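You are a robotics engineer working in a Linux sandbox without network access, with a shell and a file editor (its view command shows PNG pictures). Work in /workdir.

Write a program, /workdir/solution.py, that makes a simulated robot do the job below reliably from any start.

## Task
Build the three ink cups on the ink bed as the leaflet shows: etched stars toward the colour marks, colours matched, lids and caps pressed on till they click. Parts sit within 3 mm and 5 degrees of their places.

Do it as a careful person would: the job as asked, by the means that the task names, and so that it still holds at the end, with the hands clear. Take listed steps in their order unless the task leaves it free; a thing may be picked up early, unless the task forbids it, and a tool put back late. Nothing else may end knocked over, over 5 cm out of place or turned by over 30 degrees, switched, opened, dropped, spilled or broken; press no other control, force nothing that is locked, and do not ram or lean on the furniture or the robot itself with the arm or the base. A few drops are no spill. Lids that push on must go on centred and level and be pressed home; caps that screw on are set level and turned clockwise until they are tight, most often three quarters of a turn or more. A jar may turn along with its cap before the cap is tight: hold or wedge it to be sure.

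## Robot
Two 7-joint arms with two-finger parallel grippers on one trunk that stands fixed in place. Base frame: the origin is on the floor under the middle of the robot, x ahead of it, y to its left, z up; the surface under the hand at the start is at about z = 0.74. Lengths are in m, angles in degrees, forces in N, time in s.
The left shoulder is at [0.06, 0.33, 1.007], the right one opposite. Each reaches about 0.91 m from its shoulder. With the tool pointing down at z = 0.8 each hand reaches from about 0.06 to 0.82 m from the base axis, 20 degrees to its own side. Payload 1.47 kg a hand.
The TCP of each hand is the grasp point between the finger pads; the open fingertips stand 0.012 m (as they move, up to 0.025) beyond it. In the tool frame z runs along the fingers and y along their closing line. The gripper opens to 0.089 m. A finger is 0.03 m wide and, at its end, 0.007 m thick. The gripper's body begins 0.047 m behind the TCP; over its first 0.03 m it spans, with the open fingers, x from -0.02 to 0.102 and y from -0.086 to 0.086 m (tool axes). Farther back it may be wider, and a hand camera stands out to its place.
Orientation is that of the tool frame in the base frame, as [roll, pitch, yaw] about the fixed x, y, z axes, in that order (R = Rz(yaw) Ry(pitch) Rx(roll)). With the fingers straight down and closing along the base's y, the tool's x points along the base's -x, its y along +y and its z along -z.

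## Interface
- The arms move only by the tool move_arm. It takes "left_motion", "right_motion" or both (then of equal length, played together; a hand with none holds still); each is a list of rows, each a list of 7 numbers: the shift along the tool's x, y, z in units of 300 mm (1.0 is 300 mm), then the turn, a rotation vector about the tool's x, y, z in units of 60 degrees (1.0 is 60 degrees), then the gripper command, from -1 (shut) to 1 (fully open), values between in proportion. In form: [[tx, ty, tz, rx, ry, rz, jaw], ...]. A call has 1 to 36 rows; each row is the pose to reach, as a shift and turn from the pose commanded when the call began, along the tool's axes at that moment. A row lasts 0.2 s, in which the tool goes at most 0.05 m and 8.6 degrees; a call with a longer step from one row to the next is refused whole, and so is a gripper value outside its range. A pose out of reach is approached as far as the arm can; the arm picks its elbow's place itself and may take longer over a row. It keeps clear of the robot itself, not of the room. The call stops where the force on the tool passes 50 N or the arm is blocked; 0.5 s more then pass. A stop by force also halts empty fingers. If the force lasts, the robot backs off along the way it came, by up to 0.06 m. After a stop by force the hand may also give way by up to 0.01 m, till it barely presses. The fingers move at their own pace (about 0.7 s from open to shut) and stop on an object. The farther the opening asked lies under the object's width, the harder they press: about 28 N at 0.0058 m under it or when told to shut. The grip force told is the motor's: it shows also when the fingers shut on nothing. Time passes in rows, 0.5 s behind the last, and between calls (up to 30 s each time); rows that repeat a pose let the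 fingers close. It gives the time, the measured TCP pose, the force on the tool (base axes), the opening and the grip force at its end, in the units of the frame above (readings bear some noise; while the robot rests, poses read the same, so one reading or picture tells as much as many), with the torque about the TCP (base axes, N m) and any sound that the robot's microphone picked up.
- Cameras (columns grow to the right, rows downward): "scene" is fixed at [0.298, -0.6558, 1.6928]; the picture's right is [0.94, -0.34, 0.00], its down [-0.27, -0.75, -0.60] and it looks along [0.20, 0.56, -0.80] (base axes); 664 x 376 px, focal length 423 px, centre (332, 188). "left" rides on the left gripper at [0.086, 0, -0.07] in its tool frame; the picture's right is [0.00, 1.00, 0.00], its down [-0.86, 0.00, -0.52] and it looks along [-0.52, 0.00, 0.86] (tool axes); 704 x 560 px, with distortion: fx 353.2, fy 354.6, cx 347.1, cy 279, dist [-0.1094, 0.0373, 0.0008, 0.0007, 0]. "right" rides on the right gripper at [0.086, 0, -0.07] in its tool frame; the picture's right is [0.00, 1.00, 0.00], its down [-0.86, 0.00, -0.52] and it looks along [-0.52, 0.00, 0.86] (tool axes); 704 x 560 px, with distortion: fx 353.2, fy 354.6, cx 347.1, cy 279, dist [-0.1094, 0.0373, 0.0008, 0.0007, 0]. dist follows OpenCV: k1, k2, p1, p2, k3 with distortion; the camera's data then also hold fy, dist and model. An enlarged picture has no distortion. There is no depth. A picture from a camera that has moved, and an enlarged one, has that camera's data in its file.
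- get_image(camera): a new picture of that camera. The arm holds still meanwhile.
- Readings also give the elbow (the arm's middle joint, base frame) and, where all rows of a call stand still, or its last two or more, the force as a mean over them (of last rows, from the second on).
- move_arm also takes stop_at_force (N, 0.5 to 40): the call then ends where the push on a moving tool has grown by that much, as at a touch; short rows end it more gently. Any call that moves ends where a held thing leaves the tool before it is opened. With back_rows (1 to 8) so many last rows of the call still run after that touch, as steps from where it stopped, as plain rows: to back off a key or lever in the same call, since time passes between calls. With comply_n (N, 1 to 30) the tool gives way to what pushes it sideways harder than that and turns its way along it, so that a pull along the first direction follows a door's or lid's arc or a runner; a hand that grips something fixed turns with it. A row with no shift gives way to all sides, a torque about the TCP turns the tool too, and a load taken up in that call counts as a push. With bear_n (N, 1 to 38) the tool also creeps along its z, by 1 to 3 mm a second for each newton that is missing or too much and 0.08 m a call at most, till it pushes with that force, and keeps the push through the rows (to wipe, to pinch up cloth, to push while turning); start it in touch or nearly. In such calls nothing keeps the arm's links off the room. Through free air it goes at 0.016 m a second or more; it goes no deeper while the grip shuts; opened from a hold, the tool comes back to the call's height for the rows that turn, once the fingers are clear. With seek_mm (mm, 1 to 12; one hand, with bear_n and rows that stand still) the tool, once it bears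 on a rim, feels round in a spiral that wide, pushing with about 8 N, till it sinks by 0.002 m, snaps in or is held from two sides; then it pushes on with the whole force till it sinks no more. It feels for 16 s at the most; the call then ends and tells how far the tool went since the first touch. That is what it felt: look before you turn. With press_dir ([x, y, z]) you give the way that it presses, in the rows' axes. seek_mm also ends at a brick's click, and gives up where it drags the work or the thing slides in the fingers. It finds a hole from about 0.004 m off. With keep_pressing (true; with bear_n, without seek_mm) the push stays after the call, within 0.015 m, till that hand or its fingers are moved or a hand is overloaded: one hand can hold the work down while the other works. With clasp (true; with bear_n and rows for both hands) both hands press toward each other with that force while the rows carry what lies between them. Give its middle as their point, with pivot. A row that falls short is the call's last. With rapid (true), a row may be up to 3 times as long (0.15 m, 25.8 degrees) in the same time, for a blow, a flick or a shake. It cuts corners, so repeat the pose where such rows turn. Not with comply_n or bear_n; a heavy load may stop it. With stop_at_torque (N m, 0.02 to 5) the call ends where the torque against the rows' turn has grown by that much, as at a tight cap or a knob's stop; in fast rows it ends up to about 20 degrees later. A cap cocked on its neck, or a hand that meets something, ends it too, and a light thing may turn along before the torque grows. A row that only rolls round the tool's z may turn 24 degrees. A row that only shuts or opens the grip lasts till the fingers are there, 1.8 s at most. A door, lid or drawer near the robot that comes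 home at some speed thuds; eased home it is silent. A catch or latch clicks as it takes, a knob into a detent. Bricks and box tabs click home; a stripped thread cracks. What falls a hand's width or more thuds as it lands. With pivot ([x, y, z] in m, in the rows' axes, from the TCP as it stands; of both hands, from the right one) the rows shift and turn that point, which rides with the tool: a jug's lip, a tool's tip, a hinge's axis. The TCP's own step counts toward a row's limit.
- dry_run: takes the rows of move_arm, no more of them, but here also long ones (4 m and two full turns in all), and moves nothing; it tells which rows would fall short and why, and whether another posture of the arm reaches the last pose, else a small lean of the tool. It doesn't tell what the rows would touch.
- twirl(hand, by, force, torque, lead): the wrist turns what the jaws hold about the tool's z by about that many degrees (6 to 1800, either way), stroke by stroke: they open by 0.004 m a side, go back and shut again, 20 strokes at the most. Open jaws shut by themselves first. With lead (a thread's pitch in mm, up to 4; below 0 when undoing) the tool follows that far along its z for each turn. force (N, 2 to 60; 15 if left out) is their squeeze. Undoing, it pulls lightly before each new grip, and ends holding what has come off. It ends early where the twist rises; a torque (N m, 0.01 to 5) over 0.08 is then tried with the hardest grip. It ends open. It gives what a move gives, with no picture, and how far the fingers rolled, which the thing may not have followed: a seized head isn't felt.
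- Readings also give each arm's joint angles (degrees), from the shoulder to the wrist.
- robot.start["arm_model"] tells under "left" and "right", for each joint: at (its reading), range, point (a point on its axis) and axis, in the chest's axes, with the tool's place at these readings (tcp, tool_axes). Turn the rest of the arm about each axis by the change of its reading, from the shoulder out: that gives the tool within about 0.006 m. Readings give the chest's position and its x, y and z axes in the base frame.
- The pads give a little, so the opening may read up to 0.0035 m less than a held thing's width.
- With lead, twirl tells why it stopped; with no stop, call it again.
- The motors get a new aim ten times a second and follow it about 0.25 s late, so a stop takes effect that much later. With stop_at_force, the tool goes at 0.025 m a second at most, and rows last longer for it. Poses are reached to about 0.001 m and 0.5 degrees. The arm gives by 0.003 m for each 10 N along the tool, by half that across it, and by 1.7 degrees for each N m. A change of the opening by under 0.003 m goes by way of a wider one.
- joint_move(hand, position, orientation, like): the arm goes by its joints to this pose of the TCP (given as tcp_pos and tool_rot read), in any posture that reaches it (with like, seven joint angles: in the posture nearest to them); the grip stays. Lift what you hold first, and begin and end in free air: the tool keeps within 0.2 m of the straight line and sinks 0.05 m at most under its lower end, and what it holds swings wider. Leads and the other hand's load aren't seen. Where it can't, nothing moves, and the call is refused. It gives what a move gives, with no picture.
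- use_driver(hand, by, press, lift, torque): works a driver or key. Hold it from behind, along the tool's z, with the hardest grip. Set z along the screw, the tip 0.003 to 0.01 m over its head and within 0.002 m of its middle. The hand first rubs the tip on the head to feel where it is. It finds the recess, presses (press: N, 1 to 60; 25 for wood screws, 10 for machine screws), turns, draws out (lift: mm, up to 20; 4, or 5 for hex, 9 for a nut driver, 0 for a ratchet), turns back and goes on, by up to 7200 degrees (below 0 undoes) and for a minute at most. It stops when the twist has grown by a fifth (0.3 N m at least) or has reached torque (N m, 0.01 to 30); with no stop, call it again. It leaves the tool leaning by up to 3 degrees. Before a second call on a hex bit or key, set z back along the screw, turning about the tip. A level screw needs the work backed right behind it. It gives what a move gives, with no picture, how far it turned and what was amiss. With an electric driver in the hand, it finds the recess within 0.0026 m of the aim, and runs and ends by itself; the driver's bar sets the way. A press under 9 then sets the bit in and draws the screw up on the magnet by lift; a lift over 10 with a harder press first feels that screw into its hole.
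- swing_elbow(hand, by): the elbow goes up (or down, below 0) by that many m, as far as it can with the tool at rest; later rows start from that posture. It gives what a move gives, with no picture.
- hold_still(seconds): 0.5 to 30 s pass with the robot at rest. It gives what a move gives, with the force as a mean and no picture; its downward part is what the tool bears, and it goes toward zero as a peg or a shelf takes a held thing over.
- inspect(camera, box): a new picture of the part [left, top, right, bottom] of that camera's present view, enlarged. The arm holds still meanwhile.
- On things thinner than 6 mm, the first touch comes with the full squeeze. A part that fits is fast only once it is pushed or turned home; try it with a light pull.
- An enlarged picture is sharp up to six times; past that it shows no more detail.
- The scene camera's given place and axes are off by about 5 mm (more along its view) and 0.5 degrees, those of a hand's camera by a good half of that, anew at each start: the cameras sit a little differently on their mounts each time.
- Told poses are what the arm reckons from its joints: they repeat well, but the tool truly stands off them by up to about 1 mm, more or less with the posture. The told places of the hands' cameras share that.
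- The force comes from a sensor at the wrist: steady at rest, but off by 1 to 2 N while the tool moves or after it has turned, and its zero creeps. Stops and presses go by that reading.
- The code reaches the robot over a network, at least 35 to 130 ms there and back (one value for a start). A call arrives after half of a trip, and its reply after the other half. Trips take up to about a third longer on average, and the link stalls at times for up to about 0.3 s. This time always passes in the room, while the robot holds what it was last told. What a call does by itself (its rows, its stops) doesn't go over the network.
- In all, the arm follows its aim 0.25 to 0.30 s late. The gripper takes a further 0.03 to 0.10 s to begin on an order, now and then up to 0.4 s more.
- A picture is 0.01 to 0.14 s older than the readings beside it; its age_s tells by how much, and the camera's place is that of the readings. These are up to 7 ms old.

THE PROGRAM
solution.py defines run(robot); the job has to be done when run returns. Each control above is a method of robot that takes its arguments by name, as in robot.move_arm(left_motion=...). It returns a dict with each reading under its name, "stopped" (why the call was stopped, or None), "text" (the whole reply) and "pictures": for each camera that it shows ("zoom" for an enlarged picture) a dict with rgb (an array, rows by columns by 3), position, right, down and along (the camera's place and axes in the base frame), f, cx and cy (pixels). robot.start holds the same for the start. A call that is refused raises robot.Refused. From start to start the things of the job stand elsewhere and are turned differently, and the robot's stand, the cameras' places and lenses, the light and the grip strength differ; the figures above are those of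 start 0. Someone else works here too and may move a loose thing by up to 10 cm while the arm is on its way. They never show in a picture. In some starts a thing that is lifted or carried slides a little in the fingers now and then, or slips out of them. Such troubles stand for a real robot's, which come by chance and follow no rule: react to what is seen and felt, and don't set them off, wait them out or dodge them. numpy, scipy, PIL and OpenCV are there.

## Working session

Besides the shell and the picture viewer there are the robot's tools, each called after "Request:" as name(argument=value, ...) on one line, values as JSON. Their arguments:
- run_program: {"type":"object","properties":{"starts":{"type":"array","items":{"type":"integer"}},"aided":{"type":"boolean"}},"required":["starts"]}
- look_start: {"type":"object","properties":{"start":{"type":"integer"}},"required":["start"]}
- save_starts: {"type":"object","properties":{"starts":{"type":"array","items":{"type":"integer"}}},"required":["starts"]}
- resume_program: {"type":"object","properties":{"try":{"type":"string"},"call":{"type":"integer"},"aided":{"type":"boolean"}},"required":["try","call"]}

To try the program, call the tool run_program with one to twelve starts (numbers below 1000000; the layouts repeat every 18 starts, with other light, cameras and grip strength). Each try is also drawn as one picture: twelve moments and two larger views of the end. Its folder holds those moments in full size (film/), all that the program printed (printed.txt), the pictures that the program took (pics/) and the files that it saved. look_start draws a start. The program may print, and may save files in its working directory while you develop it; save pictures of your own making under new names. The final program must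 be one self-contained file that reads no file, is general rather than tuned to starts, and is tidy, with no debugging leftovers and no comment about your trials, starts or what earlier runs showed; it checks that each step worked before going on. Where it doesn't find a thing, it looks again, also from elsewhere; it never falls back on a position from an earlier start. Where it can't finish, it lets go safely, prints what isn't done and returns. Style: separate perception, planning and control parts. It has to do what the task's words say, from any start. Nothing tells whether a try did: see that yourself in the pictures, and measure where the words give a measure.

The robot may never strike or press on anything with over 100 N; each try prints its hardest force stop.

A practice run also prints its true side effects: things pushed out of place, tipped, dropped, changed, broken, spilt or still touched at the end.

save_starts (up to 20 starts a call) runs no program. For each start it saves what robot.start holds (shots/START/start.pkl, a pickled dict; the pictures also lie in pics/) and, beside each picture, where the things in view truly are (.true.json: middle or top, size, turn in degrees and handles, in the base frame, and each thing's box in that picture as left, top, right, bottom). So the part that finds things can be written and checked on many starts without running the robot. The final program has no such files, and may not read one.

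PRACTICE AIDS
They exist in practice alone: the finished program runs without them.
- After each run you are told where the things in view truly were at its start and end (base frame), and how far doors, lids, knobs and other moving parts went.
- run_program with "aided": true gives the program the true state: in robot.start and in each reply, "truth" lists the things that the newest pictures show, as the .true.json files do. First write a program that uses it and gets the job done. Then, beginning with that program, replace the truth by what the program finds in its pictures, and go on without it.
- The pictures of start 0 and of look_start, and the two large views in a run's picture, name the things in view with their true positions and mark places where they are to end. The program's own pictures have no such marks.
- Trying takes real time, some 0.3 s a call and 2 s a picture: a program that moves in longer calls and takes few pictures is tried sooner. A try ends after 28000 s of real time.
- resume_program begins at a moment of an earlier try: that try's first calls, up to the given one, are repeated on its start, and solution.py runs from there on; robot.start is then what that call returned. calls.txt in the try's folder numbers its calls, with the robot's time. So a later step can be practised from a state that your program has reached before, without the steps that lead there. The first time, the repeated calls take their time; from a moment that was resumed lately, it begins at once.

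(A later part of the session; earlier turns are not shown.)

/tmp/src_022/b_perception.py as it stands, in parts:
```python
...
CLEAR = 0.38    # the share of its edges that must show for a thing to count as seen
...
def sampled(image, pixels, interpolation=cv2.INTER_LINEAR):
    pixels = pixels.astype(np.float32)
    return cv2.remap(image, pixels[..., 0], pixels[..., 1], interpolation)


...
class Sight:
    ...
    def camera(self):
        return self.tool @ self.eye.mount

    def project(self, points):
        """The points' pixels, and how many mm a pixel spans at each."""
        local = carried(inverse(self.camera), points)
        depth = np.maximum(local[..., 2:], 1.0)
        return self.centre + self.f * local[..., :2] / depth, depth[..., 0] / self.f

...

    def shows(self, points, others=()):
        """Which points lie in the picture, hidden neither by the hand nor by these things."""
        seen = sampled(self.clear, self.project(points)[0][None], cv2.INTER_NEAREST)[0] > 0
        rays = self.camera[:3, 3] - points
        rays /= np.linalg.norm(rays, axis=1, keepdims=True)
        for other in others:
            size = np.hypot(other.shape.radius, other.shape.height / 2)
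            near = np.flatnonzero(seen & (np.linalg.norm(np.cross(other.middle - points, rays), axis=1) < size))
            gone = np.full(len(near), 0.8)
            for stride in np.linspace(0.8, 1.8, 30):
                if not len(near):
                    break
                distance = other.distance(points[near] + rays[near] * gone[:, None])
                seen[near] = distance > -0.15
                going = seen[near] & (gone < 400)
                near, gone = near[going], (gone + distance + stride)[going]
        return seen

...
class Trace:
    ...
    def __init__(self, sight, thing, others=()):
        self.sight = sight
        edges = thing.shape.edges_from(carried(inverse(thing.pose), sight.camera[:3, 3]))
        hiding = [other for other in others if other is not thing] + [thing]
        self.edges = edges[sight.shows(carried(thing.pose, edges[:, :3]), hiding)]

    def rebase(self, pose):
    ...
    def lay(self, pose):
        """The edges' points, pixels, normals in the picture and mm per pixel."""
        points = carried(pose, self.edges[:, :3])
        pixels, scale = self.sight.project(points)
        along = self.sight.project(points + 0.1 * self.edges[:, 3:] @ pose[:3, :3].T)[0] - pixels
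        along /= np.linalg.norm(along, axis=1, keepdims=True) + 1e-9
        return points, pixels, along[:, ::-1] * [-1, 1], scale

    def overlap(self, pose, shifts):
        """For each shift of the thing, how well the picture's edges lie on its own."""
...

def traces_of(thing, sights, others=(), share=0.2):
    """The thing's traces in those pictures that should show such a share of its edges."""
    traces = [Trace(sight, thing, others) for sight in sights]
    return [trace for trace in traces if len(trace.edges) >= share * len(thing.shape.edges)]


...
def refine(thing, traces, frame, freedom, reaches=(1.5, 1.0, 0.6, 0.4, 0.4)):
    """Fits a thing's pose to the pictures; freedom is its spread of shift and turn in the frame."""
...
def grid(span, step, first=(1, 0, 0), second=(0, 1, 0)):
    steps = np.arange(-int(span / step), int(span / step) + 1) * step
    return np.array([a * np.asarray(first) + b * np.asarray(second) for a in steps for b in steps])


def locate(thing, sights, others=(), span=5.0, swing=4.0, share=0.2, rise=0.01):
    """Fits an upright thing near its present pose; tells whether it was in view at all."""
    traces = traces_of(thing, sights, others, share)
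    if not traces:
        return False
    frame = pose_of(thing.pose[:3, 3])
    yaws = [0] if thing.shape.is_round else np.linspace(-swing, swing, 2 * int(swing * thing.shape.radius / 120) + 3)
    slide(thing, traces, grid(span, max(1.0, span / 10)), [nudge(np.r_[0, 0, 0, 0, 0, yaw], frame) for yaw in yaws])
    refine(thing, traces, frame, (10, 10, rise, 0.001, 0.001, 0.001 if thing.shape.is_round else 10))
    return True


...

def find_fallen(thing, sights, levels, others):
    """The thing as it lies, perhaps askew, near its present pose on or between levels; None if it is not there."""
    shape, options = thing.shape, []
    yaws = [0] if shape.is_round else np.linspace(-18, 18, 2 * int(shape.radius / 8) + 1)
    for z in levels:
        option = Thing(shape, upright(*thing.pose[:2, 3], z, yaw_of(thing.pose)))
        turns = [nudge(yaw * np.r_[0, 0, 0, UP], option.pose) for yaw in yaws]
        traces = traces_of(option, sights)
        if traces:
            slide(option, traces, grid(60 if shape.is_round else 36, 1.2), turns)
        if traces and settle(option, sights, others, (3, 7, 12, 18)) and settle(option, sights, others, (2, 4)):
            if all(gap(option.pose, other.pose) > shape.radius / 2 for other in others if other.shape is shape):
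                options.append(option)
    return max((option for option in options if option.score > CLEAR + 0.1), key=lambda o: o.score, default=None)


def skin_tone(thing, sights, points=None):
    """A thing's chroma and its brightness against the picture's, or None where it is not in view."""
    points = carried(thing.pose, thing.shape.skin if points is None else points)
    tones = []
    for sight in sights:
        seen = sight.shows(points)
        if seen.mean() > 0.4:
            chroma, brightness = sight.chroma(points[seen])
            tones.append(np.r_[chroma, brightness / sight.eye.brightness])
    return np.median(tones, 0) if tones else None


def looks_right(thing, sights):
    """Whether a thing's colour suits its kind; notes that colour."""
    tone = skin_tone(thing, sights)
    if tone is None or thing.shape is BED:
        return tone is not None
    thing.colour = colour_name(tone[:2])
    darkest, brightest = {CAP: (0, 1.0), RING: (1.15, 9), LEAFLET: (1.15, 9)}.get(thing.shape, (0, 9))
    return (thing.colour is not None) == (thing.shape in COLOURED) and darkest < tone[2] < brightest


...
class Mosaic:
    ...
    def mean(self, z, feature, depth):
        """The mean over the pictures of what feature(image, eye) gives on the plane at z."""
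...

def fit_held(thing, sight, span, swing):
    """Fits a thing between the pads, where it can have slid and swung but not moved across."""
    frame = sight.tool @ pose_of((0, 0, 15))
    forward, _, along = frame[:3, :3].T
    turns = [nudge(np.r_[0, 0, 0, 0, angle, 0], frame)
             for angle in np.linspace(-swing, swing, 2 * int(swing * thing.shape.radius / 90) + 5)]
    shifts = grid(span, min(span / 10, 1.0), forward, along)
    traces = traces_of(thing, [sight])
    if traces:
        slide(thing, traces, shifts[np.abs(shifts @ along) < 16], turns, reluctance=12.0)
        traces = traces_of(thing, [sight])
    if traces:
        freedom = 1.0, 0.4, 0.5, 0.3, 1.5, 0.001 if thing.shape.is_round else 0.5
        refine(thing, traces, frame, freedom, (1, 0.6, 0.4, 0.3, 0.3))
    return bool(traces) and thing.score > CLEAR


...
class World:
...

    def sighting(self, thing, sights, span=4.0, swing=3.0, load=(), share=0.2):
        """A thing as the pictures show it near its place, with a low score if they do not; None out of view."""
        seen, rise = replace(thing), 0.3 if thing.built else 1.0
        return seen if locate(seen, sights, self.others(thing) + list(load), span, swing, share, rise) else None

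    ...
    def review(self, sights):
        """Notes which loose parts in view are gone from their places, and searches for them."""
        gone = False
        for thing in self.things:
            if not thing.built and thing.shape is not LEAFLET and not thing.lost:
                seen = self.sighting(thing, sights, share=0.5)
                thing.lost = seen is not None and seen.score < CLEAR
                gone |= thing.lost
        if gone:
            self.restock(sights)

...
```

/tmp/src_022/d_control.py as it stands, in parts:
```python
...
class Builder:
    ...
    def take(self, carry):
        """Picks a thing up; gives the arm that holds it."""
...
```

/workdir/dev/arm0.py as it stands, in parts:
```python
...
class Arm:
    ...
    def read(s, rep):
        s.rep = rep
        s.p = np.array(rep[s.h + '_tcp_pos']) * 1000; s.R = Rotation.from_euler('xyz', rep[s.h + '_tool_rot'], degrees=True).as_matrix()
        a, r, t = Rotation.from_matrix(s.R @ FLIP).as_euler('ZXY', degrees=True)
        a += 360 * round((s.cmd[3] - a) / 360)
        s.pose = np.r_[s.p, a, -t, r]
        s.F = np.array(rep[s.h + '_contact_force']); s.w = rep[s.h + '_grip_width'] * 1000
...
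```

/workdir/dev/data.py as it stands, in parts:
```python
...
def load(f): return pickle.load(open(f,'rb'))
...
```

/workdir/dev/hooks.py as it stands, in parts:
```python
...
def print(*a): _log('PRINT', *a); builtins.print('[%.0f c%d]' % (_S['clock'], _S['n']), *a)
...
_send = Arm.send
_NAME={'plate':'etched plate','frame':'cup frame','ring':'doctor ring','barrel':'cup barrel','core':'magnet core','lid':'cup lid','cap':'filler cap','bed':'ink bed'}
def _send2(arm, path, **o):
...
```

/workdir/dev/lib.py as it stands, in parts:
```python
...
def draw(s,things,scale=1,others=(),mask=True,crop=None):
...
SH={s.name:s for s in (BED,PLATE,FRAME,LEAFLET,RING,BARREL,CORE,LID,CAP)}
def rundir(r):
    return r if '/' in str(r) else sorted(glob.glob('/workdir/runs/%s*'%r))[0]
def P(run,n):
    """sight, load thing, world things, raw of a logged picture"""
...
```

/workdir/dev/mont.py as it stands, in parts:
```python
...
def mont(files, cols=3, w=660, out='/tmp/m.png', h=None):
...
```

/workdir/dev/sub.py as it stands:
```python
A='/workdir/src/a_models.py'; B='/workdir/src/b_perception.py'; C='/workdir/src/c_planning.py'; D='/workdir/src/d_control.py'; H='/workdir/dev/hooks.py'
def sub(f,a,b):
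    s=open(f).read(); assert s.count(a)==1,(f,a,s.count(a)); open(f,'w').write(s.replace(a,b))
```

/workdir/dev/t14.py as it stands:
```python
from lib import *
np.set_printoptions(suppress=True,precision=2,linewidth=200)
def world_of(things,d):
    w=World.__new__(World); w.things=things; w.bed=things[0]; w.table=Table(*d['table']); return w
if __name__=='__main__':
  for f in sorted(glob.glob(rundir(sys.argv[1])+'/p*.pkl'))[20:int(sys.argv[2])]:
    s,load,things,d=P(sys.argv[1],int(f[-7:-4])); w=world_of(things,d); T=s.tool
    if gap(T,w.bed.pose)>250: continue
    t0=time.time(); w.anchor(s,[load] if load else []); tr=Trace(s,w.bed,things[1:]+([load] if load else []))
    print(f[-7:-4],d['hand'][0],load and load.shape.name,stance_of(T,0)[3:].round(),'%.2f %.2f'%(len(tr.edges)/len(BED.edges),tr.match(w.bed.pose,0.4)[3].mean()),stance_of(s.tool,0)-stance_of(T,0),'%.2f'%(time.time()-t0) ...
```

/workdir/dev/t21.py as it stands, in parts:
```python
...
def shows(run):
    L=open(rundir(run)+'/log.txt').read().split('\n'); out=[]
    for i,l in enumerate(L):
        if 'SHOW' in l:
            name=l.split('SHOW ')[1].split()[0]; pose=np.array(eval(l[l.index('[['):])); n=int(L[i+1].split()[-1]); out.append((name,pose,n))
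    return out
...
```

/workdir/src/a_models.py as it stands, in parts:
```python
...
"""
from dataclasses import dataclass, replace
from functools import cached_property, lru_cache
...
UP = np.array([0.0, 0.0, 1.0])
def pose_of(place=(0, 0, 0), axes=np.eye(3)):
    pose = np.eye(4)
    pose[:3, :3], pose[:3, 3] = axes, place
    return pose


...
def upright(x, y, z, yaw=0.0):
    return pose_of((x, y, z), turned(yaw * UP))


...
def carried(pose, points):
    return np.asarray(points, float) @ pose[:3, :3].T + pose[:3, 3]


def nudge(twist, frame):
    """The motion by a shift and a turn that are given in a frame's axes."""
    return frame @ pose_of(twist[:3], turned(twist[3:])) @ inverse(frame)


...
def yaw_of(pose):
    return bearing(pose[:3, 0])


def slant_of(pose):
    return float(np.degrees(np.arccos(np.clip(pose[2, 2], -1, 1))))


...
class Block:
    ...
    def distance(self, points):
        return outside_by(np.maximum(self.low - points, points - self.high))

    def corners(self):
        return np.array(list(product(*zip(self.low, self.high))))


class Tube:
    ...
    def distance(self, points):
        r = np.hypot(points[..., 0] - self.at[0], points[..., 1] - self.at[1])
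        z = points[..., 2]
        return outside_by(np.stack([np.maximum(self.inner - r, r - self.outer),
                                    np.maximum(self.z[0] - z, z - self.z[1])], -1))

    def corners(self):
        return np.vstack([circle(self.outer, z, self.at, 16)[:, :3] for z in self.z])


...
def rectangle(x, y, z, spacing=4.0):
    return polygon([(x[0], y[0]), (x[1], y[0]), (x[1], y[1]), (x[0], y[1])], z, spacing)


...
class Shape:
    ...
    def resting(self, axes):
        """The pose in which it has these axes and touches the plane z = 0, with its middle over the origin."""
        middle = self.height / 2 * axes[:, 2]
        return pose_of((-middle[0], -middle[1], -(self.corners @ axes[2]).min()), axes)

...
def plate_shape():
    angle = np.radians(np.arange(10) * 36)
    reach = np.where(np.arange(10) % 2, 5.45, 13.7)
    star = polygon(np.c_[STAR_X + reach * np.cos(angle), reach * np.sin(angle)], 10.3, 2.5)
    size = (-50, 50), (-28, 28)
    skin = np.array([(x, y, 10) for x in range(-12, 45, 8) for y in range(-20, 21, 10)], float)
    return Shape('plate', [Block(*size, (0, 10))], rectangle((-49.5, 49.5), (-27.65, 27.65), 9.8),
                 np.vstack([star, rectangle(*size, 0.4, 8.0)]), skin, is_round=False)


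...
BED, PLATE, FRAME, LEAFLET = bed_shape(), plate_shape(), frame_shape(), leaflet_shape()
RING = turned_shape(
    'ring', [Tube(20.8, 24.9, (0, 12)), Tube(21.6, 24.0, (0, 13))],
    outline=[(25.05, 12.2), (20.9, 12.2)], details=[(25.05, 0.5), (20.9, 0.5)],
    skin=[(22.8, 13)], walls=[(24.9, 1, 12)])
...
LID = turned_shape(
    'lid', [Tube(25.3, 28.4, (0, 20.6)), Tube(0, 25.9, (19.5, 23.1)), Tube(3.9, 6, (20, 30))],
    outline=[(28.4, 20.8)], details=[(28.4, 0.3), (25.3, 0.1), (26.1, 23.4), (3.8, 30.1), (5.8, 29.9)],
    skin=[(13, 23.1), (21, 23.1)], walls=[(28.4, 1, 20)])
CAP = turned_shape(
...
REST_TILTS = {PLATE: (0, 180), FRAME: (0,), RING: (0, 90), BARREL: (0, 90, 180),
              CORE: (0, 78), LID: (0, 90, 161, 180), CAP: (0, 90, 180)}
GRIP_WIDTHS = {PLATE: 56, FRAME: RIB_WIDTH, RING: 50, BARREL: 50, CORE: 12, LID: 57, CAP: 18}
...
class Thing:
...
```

View /tmp/m.png

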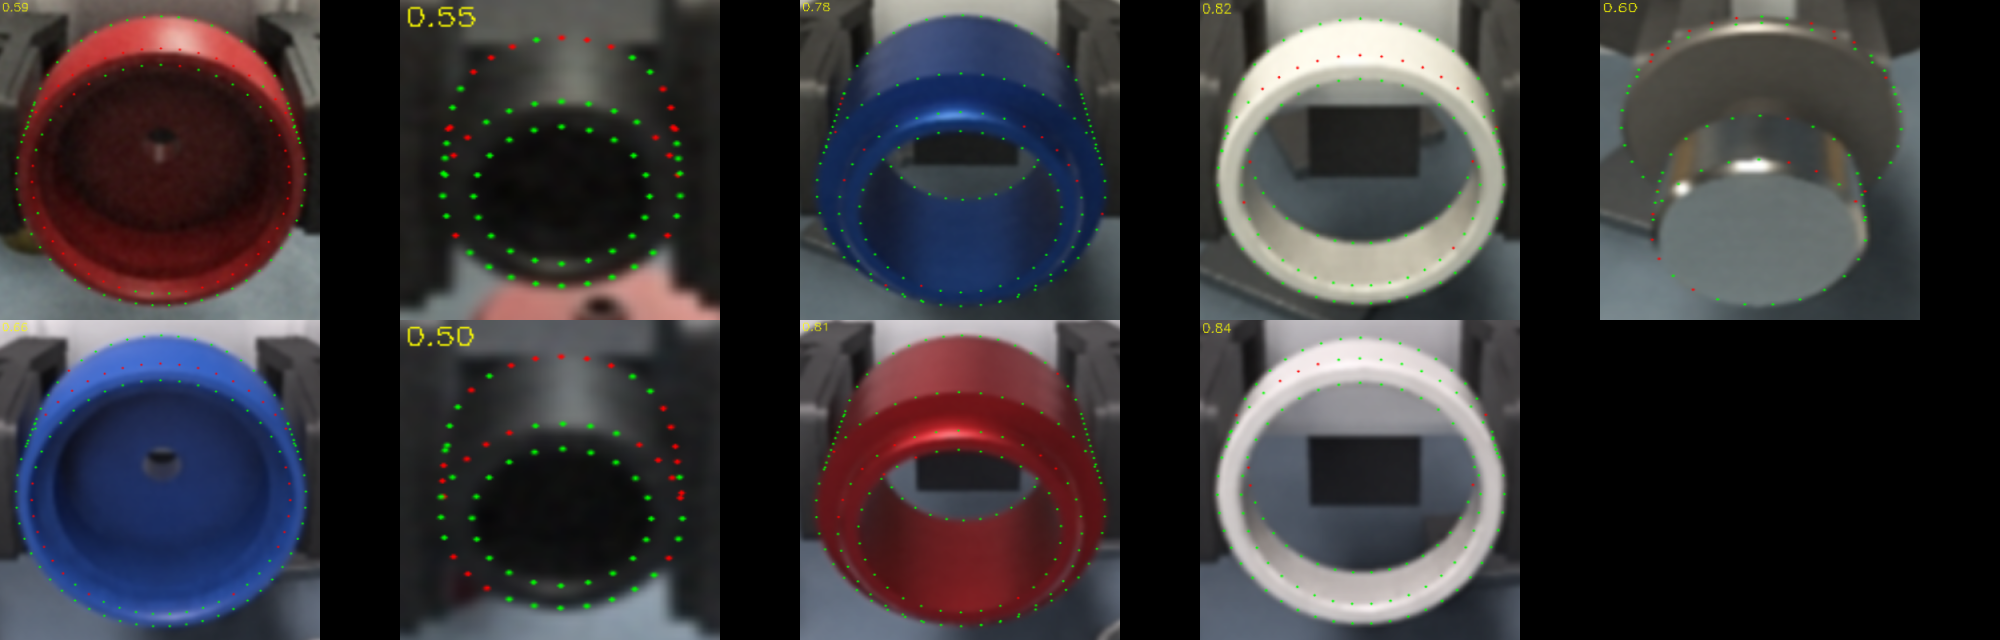

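```bash
cd /workdir/dev; python3 - <<'E'
from sub import *
sub(A,"Tube(0, 25.9, (19.5, 23.1))","Tube(3.9, 25.9, (19.5, 23.1))")
sub(A,"details=[(28.4, 0.3), (25.3, 0.1), (26.1, 23.4), (3.8, 30.1), (5.8, 29.9)],","\n    details=[(28.4, 0.3), (25.3, 0.1), (25.0, 19.3), (3.8, 19.4), (26.1, 23.4), (3.8, 30.1), (5.8, 29.9)],")
sub(A,"outline=[(28.4, 20.8)], \n","outline=[(28.4, 20.8)],\n")
sub(B,'''    def shows(self, points, others=()):
        """Which points lie in the picture, hidden neither by the hand nor by these things."""
        seen = sampled(self.clear, self.project(points)[0][None], cv2.INTER_NEAREST)[0] > 0
        rays =''','''    def shows(self, points, others=()):
        """Which points lie in the picture, hidden neither by the hand nor by these things."""
        seen = sampled(self.clear, self.project(points)[0][None], cv2.INTER_NEAREST)[0] > 0
        seen[seen] = self.is_open_to(points[seen], others)
        return seen

    def is_open_to(self, points, others):
        """Which points none of these things hides from the camera."""
        seen = np.ones(len(points), bool)
        rays =''')
sub(B,'''        hiding = [other for other in others if other is not thing] + [thing]
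        self.edges = edges[sight.shows(carried(thing.pose, edges[:, :3]), hiding)]
''','''        points, hiding = carried(thing.pose, edges[:, :3]), [other for other in others if other is not thing]
        self.edges, self.share = edges[:0], 0.0
        if sight.shows(points).any():
            facing = sight.is_open_to(points, [thing])
            seen = sight.shows(points[facing], hiding)
            self.edges, self.share = edges[facing][seen], seen.mean()
''')
sub(B,'''def traces_of(thing, sights, others=(), share=0.2):''','''def traces_of(thing, sights, others=(), share=0.24):''')
sub(B,"if len(trace.edges) >= share * len(thing.shape.edges)]","if trace.share >= share]")
sub(B,"swing=4.0, share=0.2, rise=0.01","swing=4.0, share=0.24, rise=0.01")
sub(B,"load=(), share=0.2):","load=(), share=0.24):")
sub(B,"self.sighting(thing, sights, share=0.5)","self.sighting(thing, sights, share=0.62)")
s=open(B).read(); a=s.index('def find_fallen'); b=s.index('def skin_tone')
open(B,'w').write(s[:a]+s[b:])
sub(B,'''def fit_held(''','''def unexplained(sight, things):
    """A picture without the edges that these things account for."""
    rest = copy(sight)
    rest.field = sight.field.copy()
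    for thing in things:
        for trace in traces_of(thing, [sight], things, share=0.01):
            _, pixels, normals, scale = trace.lay(thing.pose)
            along = normals[:, ::-1] * [1, -1] * 3.0 / scale[:, None]
            strokes = np.rint(np.stack([pixels - along, pixels + along], 1)).astype(np.int32)
            cv2.polylines(rest.field, strokes, False, (0, 0), 4)
    return rest


def blurred(sight):
    soft = copy(sight)
    soft.field = 1.6 * cv2.GaussianBlur(sight.field, (0, 0), 1.8)
    return soft


class Relief:
    """The heights of the table and of the things on it."""
    CELL = 3.0

    def __init__(self, table, things):
        self.corner = table.outline.min(0) - 400
        self.heights = np.full(((np.ptp(table.outline, axis=0) + 800) / self.CELL).astype(int), table.z, np.float32)
        for thing in things:
            low, high = self.cells(thing.corners.min(0)), self.cells(thing.corners.max(0)) + 1
            x, y = (self.corner[k] + self.CELL * np.arange(low[k], high[k]) for k in range(2))
            z = np.arange(table.z, min(thing.corners[:, 2].max(), table.z + 150) + 1, 1.5)
            inside = thing.distance(np.stack(np.meshgrid(x, y, z, indexing='ij'), -1)) < 0.8
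            window = np.s_[low[0]:high[0], low[1]:high[1]]
            self.heights[window] = np.maximum(self.heights[window], (inside * z).max(-1))

    def cells(self, points):
        return np.rint((points[..., :2] - self.corner) / self.CELL).astype(int)

    def landings(self, points, shifts):
        """By how much a thing with these points must be raised, at each level shift, to lie on top."""
        stride = np.array([self.heights.shape[1], 1])
        points = points[np.argsort(points[:, 2])]
        cells, first = np.unique(self.cells(points) @ stride, return_index=True)
        under = self.heights.take(np.rint(shifts[:, :2] / self.CELL).astype(int) @ stride[:, None] + cells, mode='clip')
        return (under - points[first, 2].astype(np.float32)).max(1)


def attitudes(thing, askew):
    """The axes that a fallen thing may have: lying on the table, or askew on something else."""
    shape = thing.shape
    if shape.is_round:
        tilts = range(0, 91 if shape is RING else 181, 12) if askew else REST_TILTS[shape]
        angles = [(yaw, tilt, 0) for tilt in tilts
                  for yaw in np.linspace(0, 360, 1 + int(shape.radius * 1.2 * np.sin(np.radians(tilt))), False)]
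    else:
        step = 400 / shape.radius
        yaws = yaw_of(thing.pose) + step * (np.arange(-7, 8) if askew else np.arange(-90 // step, 90 // step + 1))
        length, width = np.ptp(shape.corners, axis=0)[:2]
        tilts = product(*(np.arange(-2, 3) * min(1100 / size, 15) for size in (length, width))) if askew else [(0, 0)]
        angles = [(yaw, *tilt) for tilt in tilts for yaw in yaws]
    return Rotation.from_euler('ZYX', angles, degrees=True).as_matrix()


class Hunt:
    """The search in some pictures for a thing that may lie any way up."""
    TILE = 60.0

    def __init__(self, thing, sights, table, others):
        self.thing, self.table, self.others = thing, table, others
        self.sights = [unexplained(sight, others) for sight in sights]
        self.soft = [blurred(sight) for sight in self.sights]

    @cached_property
    def relief(self):
        return Relief(self.table, self.others)

    def leads(self, place, askew):
        """For each attitude the best place near this one, as a merit and a pose."""
        shape, level = self.thing.shape, grid(self.TILE, Relief.CELL)
        place = np.r_[place[:2], self.table.z]
        sights = [sight for sight in self.soft if sight.shows(place + level[::25]).mean() > 0.3]
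        sights = sorted(sights, key=lambda sight: np.linalg.norm(sight.camera[:3, 3] - place))[:3]
        for axes in attitudes(self.thing, askew) if sights else []:
            pose, shifts = pose_of(place) @ shape.resting(axes), level
            if askew:
                rise = self.relief.landings(carried(pose, shape.surface), level)
                near = cv2.dilate(rise.reshape(int(len(rise) ** 0.5), -1), None).ravel() > 1.5
                shifts = (level + rise[:, None] * UP)[near & (rise < 110)]
            traces = traces_of(Thing(shape, pose), sights, share=0.1) if len(shifts) else []
            if traces:
                merits = sum(trace.overlap(pose, shifts) - 0.15 * len(trace.edges) for trace in traces)
                yield merits.max(), pose_of(shifts[merits.argmax()]) @ pose

    def verdict(self, pose):
        """The thing fitted from this pose, and its merit: how far the edges that show outweigh those that do not."""
        thing = replace(self.thing, pose=pose, lost=False)
        freedom = 6, 6, 6, 12, 12, 0.001 if thing.shape.is_round else 12
        for reaches, hiding in (((3.5, 2.5, 1.7, 1.2), []), ((1.2, 0.8, 0.5, 0.4), self.others)):
            traces = traces_of(thing, self.sights, hiding)
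            if not traces:
                return 0.0, thing
            refine(thing, traces, thing.pose @ pose_of(thing.shape.height / 2 * UP), freedom, reaches)
        points = carried(thing.pose, thing.shape.surface)
        gap_below = min([points[:, 2].min() - self.table.z] + [other.distance(points).min() for other in self.others])
        possible = -3.5 < gap_below < 4 and looks_right(thing, self.sights) and thing.colour == self.thing.colour
        return possible * (thing.score - CLEAR) * sum(len(trace.edges) for trace in traces), thing

    def best(self, places, askew):
        """The thing as it lies near one of the places, or None."""
        leads = sorted((lead for place in places for lead in self.leads(place, askew)), key=lambda lead: -lead[0])
        verdicts = [self.verdict(pose) for _, pose in leads[:24]]
        for _, thing in sorted(verdicts, key=lambda verdict: -verdict[0])[:3]:
            middle = thing.pose @ pose_of(thing.shape.height / 2 * UP)
            verdicts += [self.verdict(nudge(np.r_[0, 0, 0, 180 * axis], middle) @ thing.pose) for axis in np.eye(3)]
        merit, thing = max(verdicts, key=lambda verdict: verdict[0], default=(0, None))
        return thing if merit > 0 else None


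def fit_held(''')
sub(B,'''    if tone is None or thing.shape is BED:''','''    if tone is None or thing.shape is BED:''')
sub(B,'''    points = carried(thing.pose, thing.shape.skin if points is None else points)
    tones = []
    for sight in sights:
        seen = sight.shows(points)
        if seen.mean() > 0.4:''','''    if points is None:
        points = thing.shape.skin if slant_of(thing.pose) < 20 else thing.shape.surface
    points, tones = carried(thing.pose, points), []
    for sight in sights:
        seen = sight.shows(points)
        if seen.mean() > 0.4:''')
sub(A,'from dataclasses','from copy import copy\nfrom dataclasses')
E
cat > t23.py <<'E'
from t14 import *
import re
from multiprocessing import Pool
NAME={'plate':'etched plate','frame':'cup frame','ring':'doctor ring','barrel':'cup barrel','core':'magnet core','lid':'cup lid','cap':'filler cap'}
def cases(run):
    L=open(rundir(run)+'/log.txt').read().split('\n'); out=[]
    for i,l in enumerate(L):
        m=re.search(r'DROPPED (\w+) (\w+) \[(.*)\]',l)
        if m: out.append((run,m.group(1),None if m.group(2)=='None' else m.group(2),np.array(m.group(3).split(),float),[int(x.split()[-1]) for x in L[i:] if 'picture' in x][:3]))
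    return [c for c in out if len(c[4])==3]
def one(c):
    run,name,col,p,ns=c; Q=[P(run,n) for n in ns]; S=[q[0] for q in Q]; w=world_of(Q[0][2],Q[0][3])
    T={tuple(np.round(1000*np.array(t['centre'])).astype(int).tolist()):t.get('tilt') for q in Q for t in q[3]['truth'] if t['name']==NAME[name]}
    T={k:v for k,v in T.items() if not any(np.linalg.norm(t.middle-k)<6 for t in w.things)}
    t0=time.time(); h=Hunt(Thing(SH[name],upright(*p),col),S,w.table,w.things); places=p+grid(120,120); out=''
    best=None
    for askew in (False,True):
        f=h.best(places,askew)
        if f is not None:
            k=min(T,key=lambda k:np.linalg.norm(f.middle-k),default=None)
            out+=' | %s %.2f m%.0f tilt %.0f/%s err %s'%('AS' if askew else 'T',f.score,h.verdict(f.pose)[0],slant_of(f.pose),k and T[k],k and (f.middle-k).round())
            best=f
            if f.score>0.55: break
        else: out+=' | none'
    pickle.dump(best and best.pose,open('/tmp/hunt_%s_%d.pkl'%(run,ns[0]),'wb'))
    return '%s %d %s%s  %s %.0fs'%(run[4:],ns[0],name,out,[(np.linalg.norm((k-p)[:2]).round(),v) for k,v in T.items()] if best is None or best.score<0.55 else '',time.time()-t0)
if __name__=='__main__':
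    cs=[c for r in (0,4,6,8) for c in cases('023_start%d'%r) if len(sys.argv)<2 or c[1] in sys.argv[1:]]
    for s in Pool(2).imap(one,cs): print(s.replace('np.float64','').replace('  ',' '),flush=True)
E
time OMP_NUM_THREADS=1 timeout 560 python3 t23.py
```

```text
start0 21 lid | T 0.85 m208 tilt 0/0 err [ 1. 1. -0.]  8s
start0 26 cap | T 0.68 m62 tilt 94/95 err [ 0. 1. -1.]  2s
start0 31 barrel | none | none [((219.0), 90)] 43s
start0 36 ring | T 0.84 m177 tilt 0/180 err [ 0. -0. -0.]  4s
start0 41 core | none | none [((2.0), 180)] 30s
start0 46 plate | T 0.54 m56 tilt 12/168 err [ 1. 1. -1.] | AS 0.54 m56 tilt 12/168 err [ 1. 1. -1.] [((69.0), 168)] 23s
start0 51 cap | T 0.66 m23 tilt 97/None err None  2s
start0 55 barrel | none | none [((419.0), 180), ((231.0), 90)] 34s
start0 59 ring | T 0.87 m188 tilt 0/180 err [ 0. 0. -1.]  4s
start0 64 plate | T 0.58 m71 tilt 2/180 err [ 0. 0. -1.]  3s
start4 23 lid | T 0.54 m59 tilt 171/171 err [ 0. 0. -1.] | AS 0.54 m44 tilt 172/171 err [ 0. 0. -1.] [((62.0), 171)] 40s
start4 28 cap | T 0.42 m1 tilt 72/None err None | AS 0.41 m4 tilt 114/None err None [] 7s
start4 33 barrel | T 0.59 m75 tilt 89/90 err [ 0. 0. -2.]  5s
start4 38 ring | none | none [((46.0), 90)] 13s
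start4 44 lid | T 0.79 m155 tilt 0/0 err [1. 1. 0.]  8s
start4 48 cap | T 0.74 m54 tilt 4/180 err [-60. 482.  0.]  2s
start4 52 barrel | T 0.73 m173 tilt 1/0 err [ 0. 1. -1.]  6s
start6 21 lid | T 0.60 m112 tilt 178/180 err [ 0. -0. 0.]  8s
start6 26 cap | none | none [] 6s
start6 31 barrel | none | none [((484.0), 90)] 33s
start6 39 plate | none | AS 0.53 m0 tilt 2/0 err [ 2. -0. 0.] [((102.0), 0)] 30s
start6 44 cap | none | AS 0.62 m18 tilt 40/None err None  6s
start6 48 barrel | none | none [((370.0), 90), ((602.0), 90)] 34s
start6 52 ring | T 0.58 m47 tilt 91/90 err [-1. 1. -3.]  4s
start6 56 core | T 0.64 m79 tilt 78/78 err [0. 1. 1.]  4s
start6 60 plate | T 0.60 m78 tilt 1/180 err [-1. 1. -4.]  3s
start8 23 lid | T 0.68 m124 tilt 16/15 err [-1. -1. -1.]  8s
start8 28 cap | T 0.61 m42 tilt 88/None err None  2s
start8 36 core | T 0.63 m77 tilt 78/78 err [-1. 1. -1.]  5s
start8 41 plate | T 0.82 m151 tilt 1/0 err [-2. -0. -2.]  3s
start8 45 lid | T 0.44 m19 tilt 4/180 err [-0. -1. -1.] | AS 0.50 m49 tilt 7/180 err [-1. -1. 6.] [((177.0), 21), ((90.0), 180)] 39s
start8 49 cap | T 0.68 m46 tilt 3/None err None  2s
start8 55 core | T 0.61 m67 tilt 78/None err None  5s
real	3m50.102s
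user	7m4.579s
sys	0m2.660s
```

```bash
cd /workdir/dev; cat > t24.py <<'E'
from t23 import *
import os
ims=[]
for a in sys.argv[1:]:
    r,n=a.split(':'); run='023_start'+r; c=[c for c in cases(run) if c[4][0]==int(n)][0]
    pose=pickle.load(open('/tmp/hunt_%s_%s.pkl'%(run,n),'rb'))
    for k in c[4][:2]:
        s=P(run,k)[0]; s.image=255*(np.clip(s.image/np.percentile(s.image,99.5),0,1))**0.7
        im=draw(s,[Thing(SH[c[1]],pose)],3,mask=False,crop=60) if pose is not None else draw(s,[],1,mask=False)
        im=cv2.resize(im,(400,int(400*im.shape[0]/im.shape[1])) if im.shape[1]>im.shape[0] else (int(400*im.shape[1]/im.shape[0]),400)); im=cv2.copyMakeBorder(im,0,400-im.shape[0],0,400-im.shape[1],0); cv2.putText(im,a,(200,390),0,0.7,(0,255,255),2); ims.append(im)
mont(ims,4,400,'/tmp/m.png')
E
cat mont.py; python3 t24.py 0:41 4:38 6:39 4:28 6:26 6:44 4:48 8:49
```

```text
import sys, cv2, numpy as np
def mont(files, cols=3, w=660, out='/tmp/m.png', h=None):
    ims=[]
    h = h or int(w*0.8)
    for f in files:
        a=cv2.imread(f) if isinstance(f,str) else f
        s=min(w/a.shape[1],h/a.shape[0]); a=cv2.resize(a,None,fx=s,fy=s,interpolation=cv2.INTER_AREA)
        b=np.zeros((h,w,3),np.uint8); b[:min(h,a.shape[0]),:min(w,a.shape[1])]=a[:h,:w]
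        if isinstance(f,str): cv2.putText(b,f.split('/')[-1],(5,15),0,0.5,(0,255,255),1)
        ims.append(b)
    while len(ims)%cols: ims.append(np.zeros((h,w,3),np.uint8))
    cv2.imwrite(out,np.vstack([np.hstack(ims[i:i+cols]) for i in range(0,len(ims),cols)]))
if __name__=='__main__':
    mont(sys.argv[4:],int(sys.argv[2]),int(sys.argv[3]),sys.argv[1])
```

View /tmp/m.png

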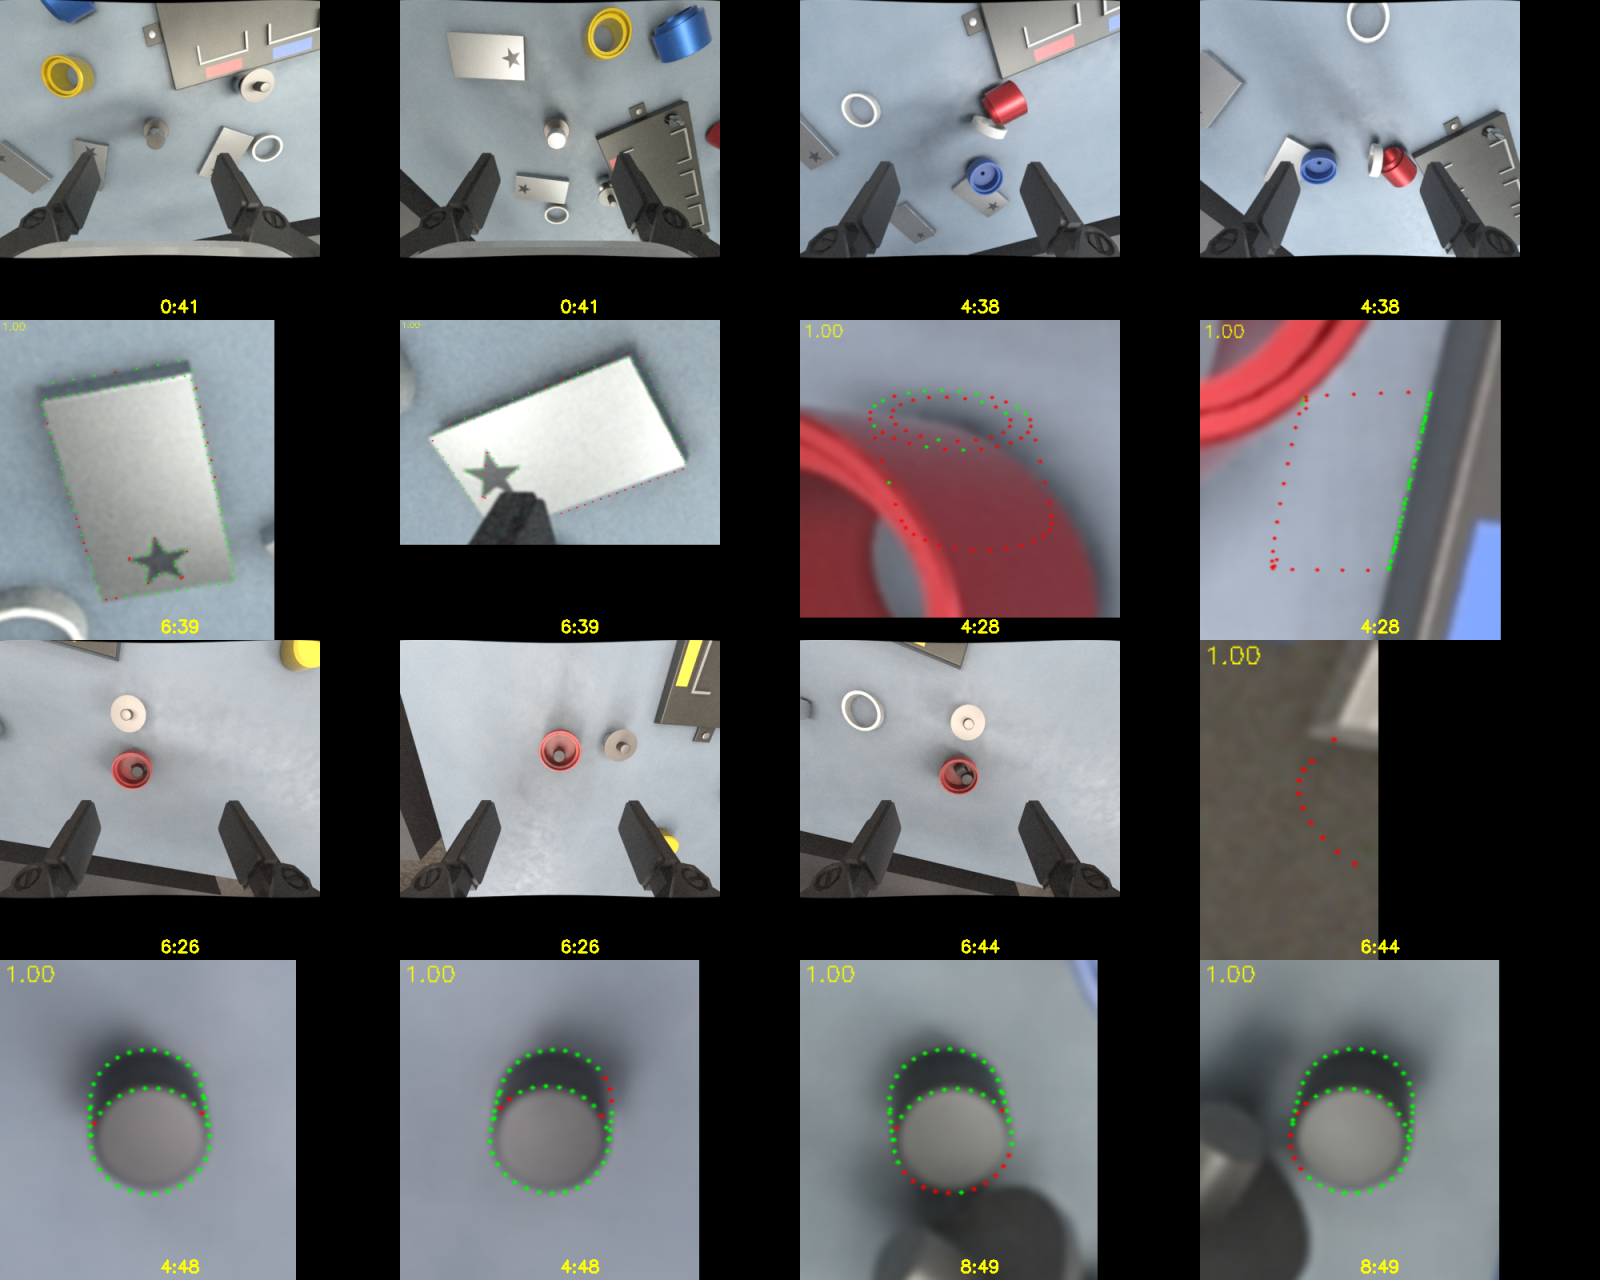

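```bash
cd /workdir/dev; python3 - <<'E'
from sub import *
sub(A,"CORE: (0, 78), LID","CORE: (0, 78, 180), LID")
sub(A,"rectangle(*size, 0.4, 8.0)","rectangle(*size, 0.4)")
s=open(B).read(); a=s.index('    def verdict(self'); b=s.index('    def best(self')
open(B,'w').write(s[:a]+'''    def verdict(self, pose):
        """The thing fitted from this pose, and its merit: how far the edges that show outweigh those that do not."""
        thing = replace(self.thing, pose=pose, lost=False)
        spin = 0.001 if thing.shape.is_round else 12
        for reaches, hiding in (((3.5, 2.5, 1.7, 1.2), []), ((1.2, 1.0, 0.8), self.others)):
            traces = traces_of(thing, self.sights, hiding, share=0.35)
            if not traces:
                return 0.0, thing
            refine(thing, traces, thing.pose @ pose_of(thing.shape.height / 2 * UP), (6, 6, 6, 12, 12, spin), reaches)
        counts, views = [len(trace.edges) for trace in traces], [replace(thing) for _ in traces]
        for view, trace in zip(views, traces):
            refine(view, [trace], thing.pose, (0.3, 0.3, 0.3, 0.001, 0.001, 0.001), (0.8, 0.5, 0.4))
        thing.score = np.average([view.score for view in views], weights=counts)
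        points = carried(thing.pose, thing.shape.surface)
        gap_below = min([points[:, 2].min() - self.table.z] + [other.distance(points).min() for other in self.others])
        possible = -4 < gap_below < 4 and looks_right(thing, self.sights) and thing.colour == self.thing.colour
        return possible * ((thing.score - CLEAR) * sum(counts) - 0.25 * len(thing.shape.edges)), thing

'''+s[b:])
sub(B,'''    if points is None:
        points = thing.shape.skin if slant_of(thing.pose) < 20 else thing.shape.surface
    points, tones = carried(thing.pose, points), []
    for sight in sights:
        seen = sight.shows(points)
        if seen.mean() > 0.4:''','''    if points is None:
        points = thing.shape.skin if slant_of(thing.pose) < 20 else thing.shape.surface
    points, tones = carried(thing.pose, points), []
    for sight in sights:
        seen = sight.shows(points)
        if seen.mean() > 0.4:''')
E
cat > t25.py <<'E'
from t23 import *
for a in sys.argv[1:]:
    r,n=a.split(':'); run='023_start'+r; run,name,col,p,ns=[c for c in cases(run) if c[4][0]==int(n)][0]
    Q=[P(run,n) for n in ns]; S=[q[0] for q in Q]; w=world_of(Q[0][2],Q[0][3])
    h=Hunt(Thing(SH[name],upright(*p),col),S,w.table,w.things); L=sorted((l for pl in p+grid(120,120) for l in h.leads(pl,False)),key=lambda l:-l[0])
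    for m,pose in L[:4]:
        v,t=h.verdict(pose); print(a,name,'%.0f'%m,pose[:3,3].round(),'%.0f'%slant_of(pose),'->%.0f %.2f'%(v,t.score),t.middle.round(),'%.0f'%slant_of(t.pose),skin_tone(t,S),'%.1f'%(t.corners[:,2].min()-w.table.z))
E
python3 t25.py 4:38 6:39 8:45 0:51 4:23
```

```text
4:38 ring 174 [433. 129. 739.] 0 ->-0 0.35 [436. 129. 751.] 10 [-0.28  0.55  0.46] 1.3
4:38 ring 108 [445. 130. 764.] 90 ->-0 0.29 [438. 128. 762.] 93 [-0.15  0.42  0.68] -2.0
4:38 ring 105 [433. 127. 764.] 90 ->-0 0.28 [439. 128. 762.] 87 [-0.16  0.42  0.68] -2.1
4:38 ring 105 [526.  61. 764.] 90 ->-0 0.28 [531.  63. 762.] 91 [ 1.19 -0.03  0.74] -2.0
6:39 plate 211 [498. 249. 739.] 0 ->0 0.80 [498. 247. 743.] 1 [ 0.09 -0.08  1.14] -1.6
6:39 plate 209 [498. 246. 739.] 0 ->0 0.80 [498. 247. 743.] 1 [ 0.09 -0.08  1.14] -1.5
6:39 plate 87 [498. 243. 739.] 0 ->0 0.77 [498. 247. 743.] 2 [ 0.09 -0.09  1.14] -2.1
6:39 plate 81 [498. 252. 739.] 0 ->-0 0.46 [498. 249. 743.] 3 [ 0.1  -0.09  1.13] -2.5
8:45 lid 419 [ 530. -134.  769.] 180 ->0 0.55 [ 529. -135.  754.] 179 [-0.16  0.41  0.73] 0.6
8:45 lid 353 [ 525. -134.  769.] 161 ->-63 0.39 [ 529. -135.  755.] 169 [-0.14  0.4   0.75] -0.0
8:45 lid 352 [ 530. -134.  739.] 0 ->-46 0.43 [ 530. -135.  754.] 4 [-0.1   0.37  0.79] -2.0
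8:45 lid 340 [ 528. -138.  769.] 161 ->-0 0.43 [ 530. -135.  752.] 168 [-0.17  0.39  0.72] -2.8
0:51 cap 61 [422.  12. 748.] 90 ->-40 0.25 [415.   8. 744.] 89 [-0.    0.    0.92] -4.0
0:51 cap 61 [429.   9. 748.] 90 ->-18 0.39 [430.  16. 745.] 84 [ 0.05 -0.06  0.91] -3.6
0:51 cap 60 [417.  17. 748.] 90 ->-0 0.40 [422.  24. 744.] 87 [ 0.05 -0.05  0.95] -4.7
0:51 cap 56 [ 496. -261.  748.] 90 ->-20 0.37 [ 488. -259.  751.] 85 [-0.01  0.08  0.98] 2.3
4:23 lid 342 [443. 121. 769.] 180 ->-12 0.49 [442. 123. 755.] 174 [-0.21  0.35  0.47] 0.7
4:23 lid 329 [443. 124. 769.] 180 ->-1 0.51 [442. 123. 755.] 175 [-0.22  0.34  0.47] 0.6
4:23 lid 313 [445. 121. 769.] 161 ->-57 0.40 [441. 122. 755.] 171 [-0.19  0.32  0.47] -0.1
4:23 lid 310 [445. 116. 769.] 161 ->-38 0.44 [443. 123. 755.] 163 [-0.22  0.37  0.48] 0.0
```

```bash
cd /workdir/dev; cat > t26.py <<'E'
from t23 import *
ims=[]
for a in sys.argv[1:]:
    r,n=a.split(':'); run='023_start'+r; run,name,col,p,ns=[c for c in cases(run) if c[4][0]==int(n)][0]
    Q=[P(run,n) for n in ns]; S=[q[0] for q in Q]; w=world_of(Q[0][2],Q[0][3])
    h=Hunt(Thing(SH[name],upright(*p),col),S,w.table,w.things); v,t=h.verdict(pickle.load(open('/tmp/hunt_%s_%s.pkl'%(run,n),'rb')))
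    for s in S[:2]:
        s.image=255*(np.clip(s.image/np.percentile(s.image,99.5),0,1))**0.7; ims.append(draw(s,[t],5,mask=False,crop=20))
mont(ims,4,480,'/tmp/m.png',440)
E
python3 t26.py 4:23 6:21 4:33 6:52
```

```text
(no output)
```

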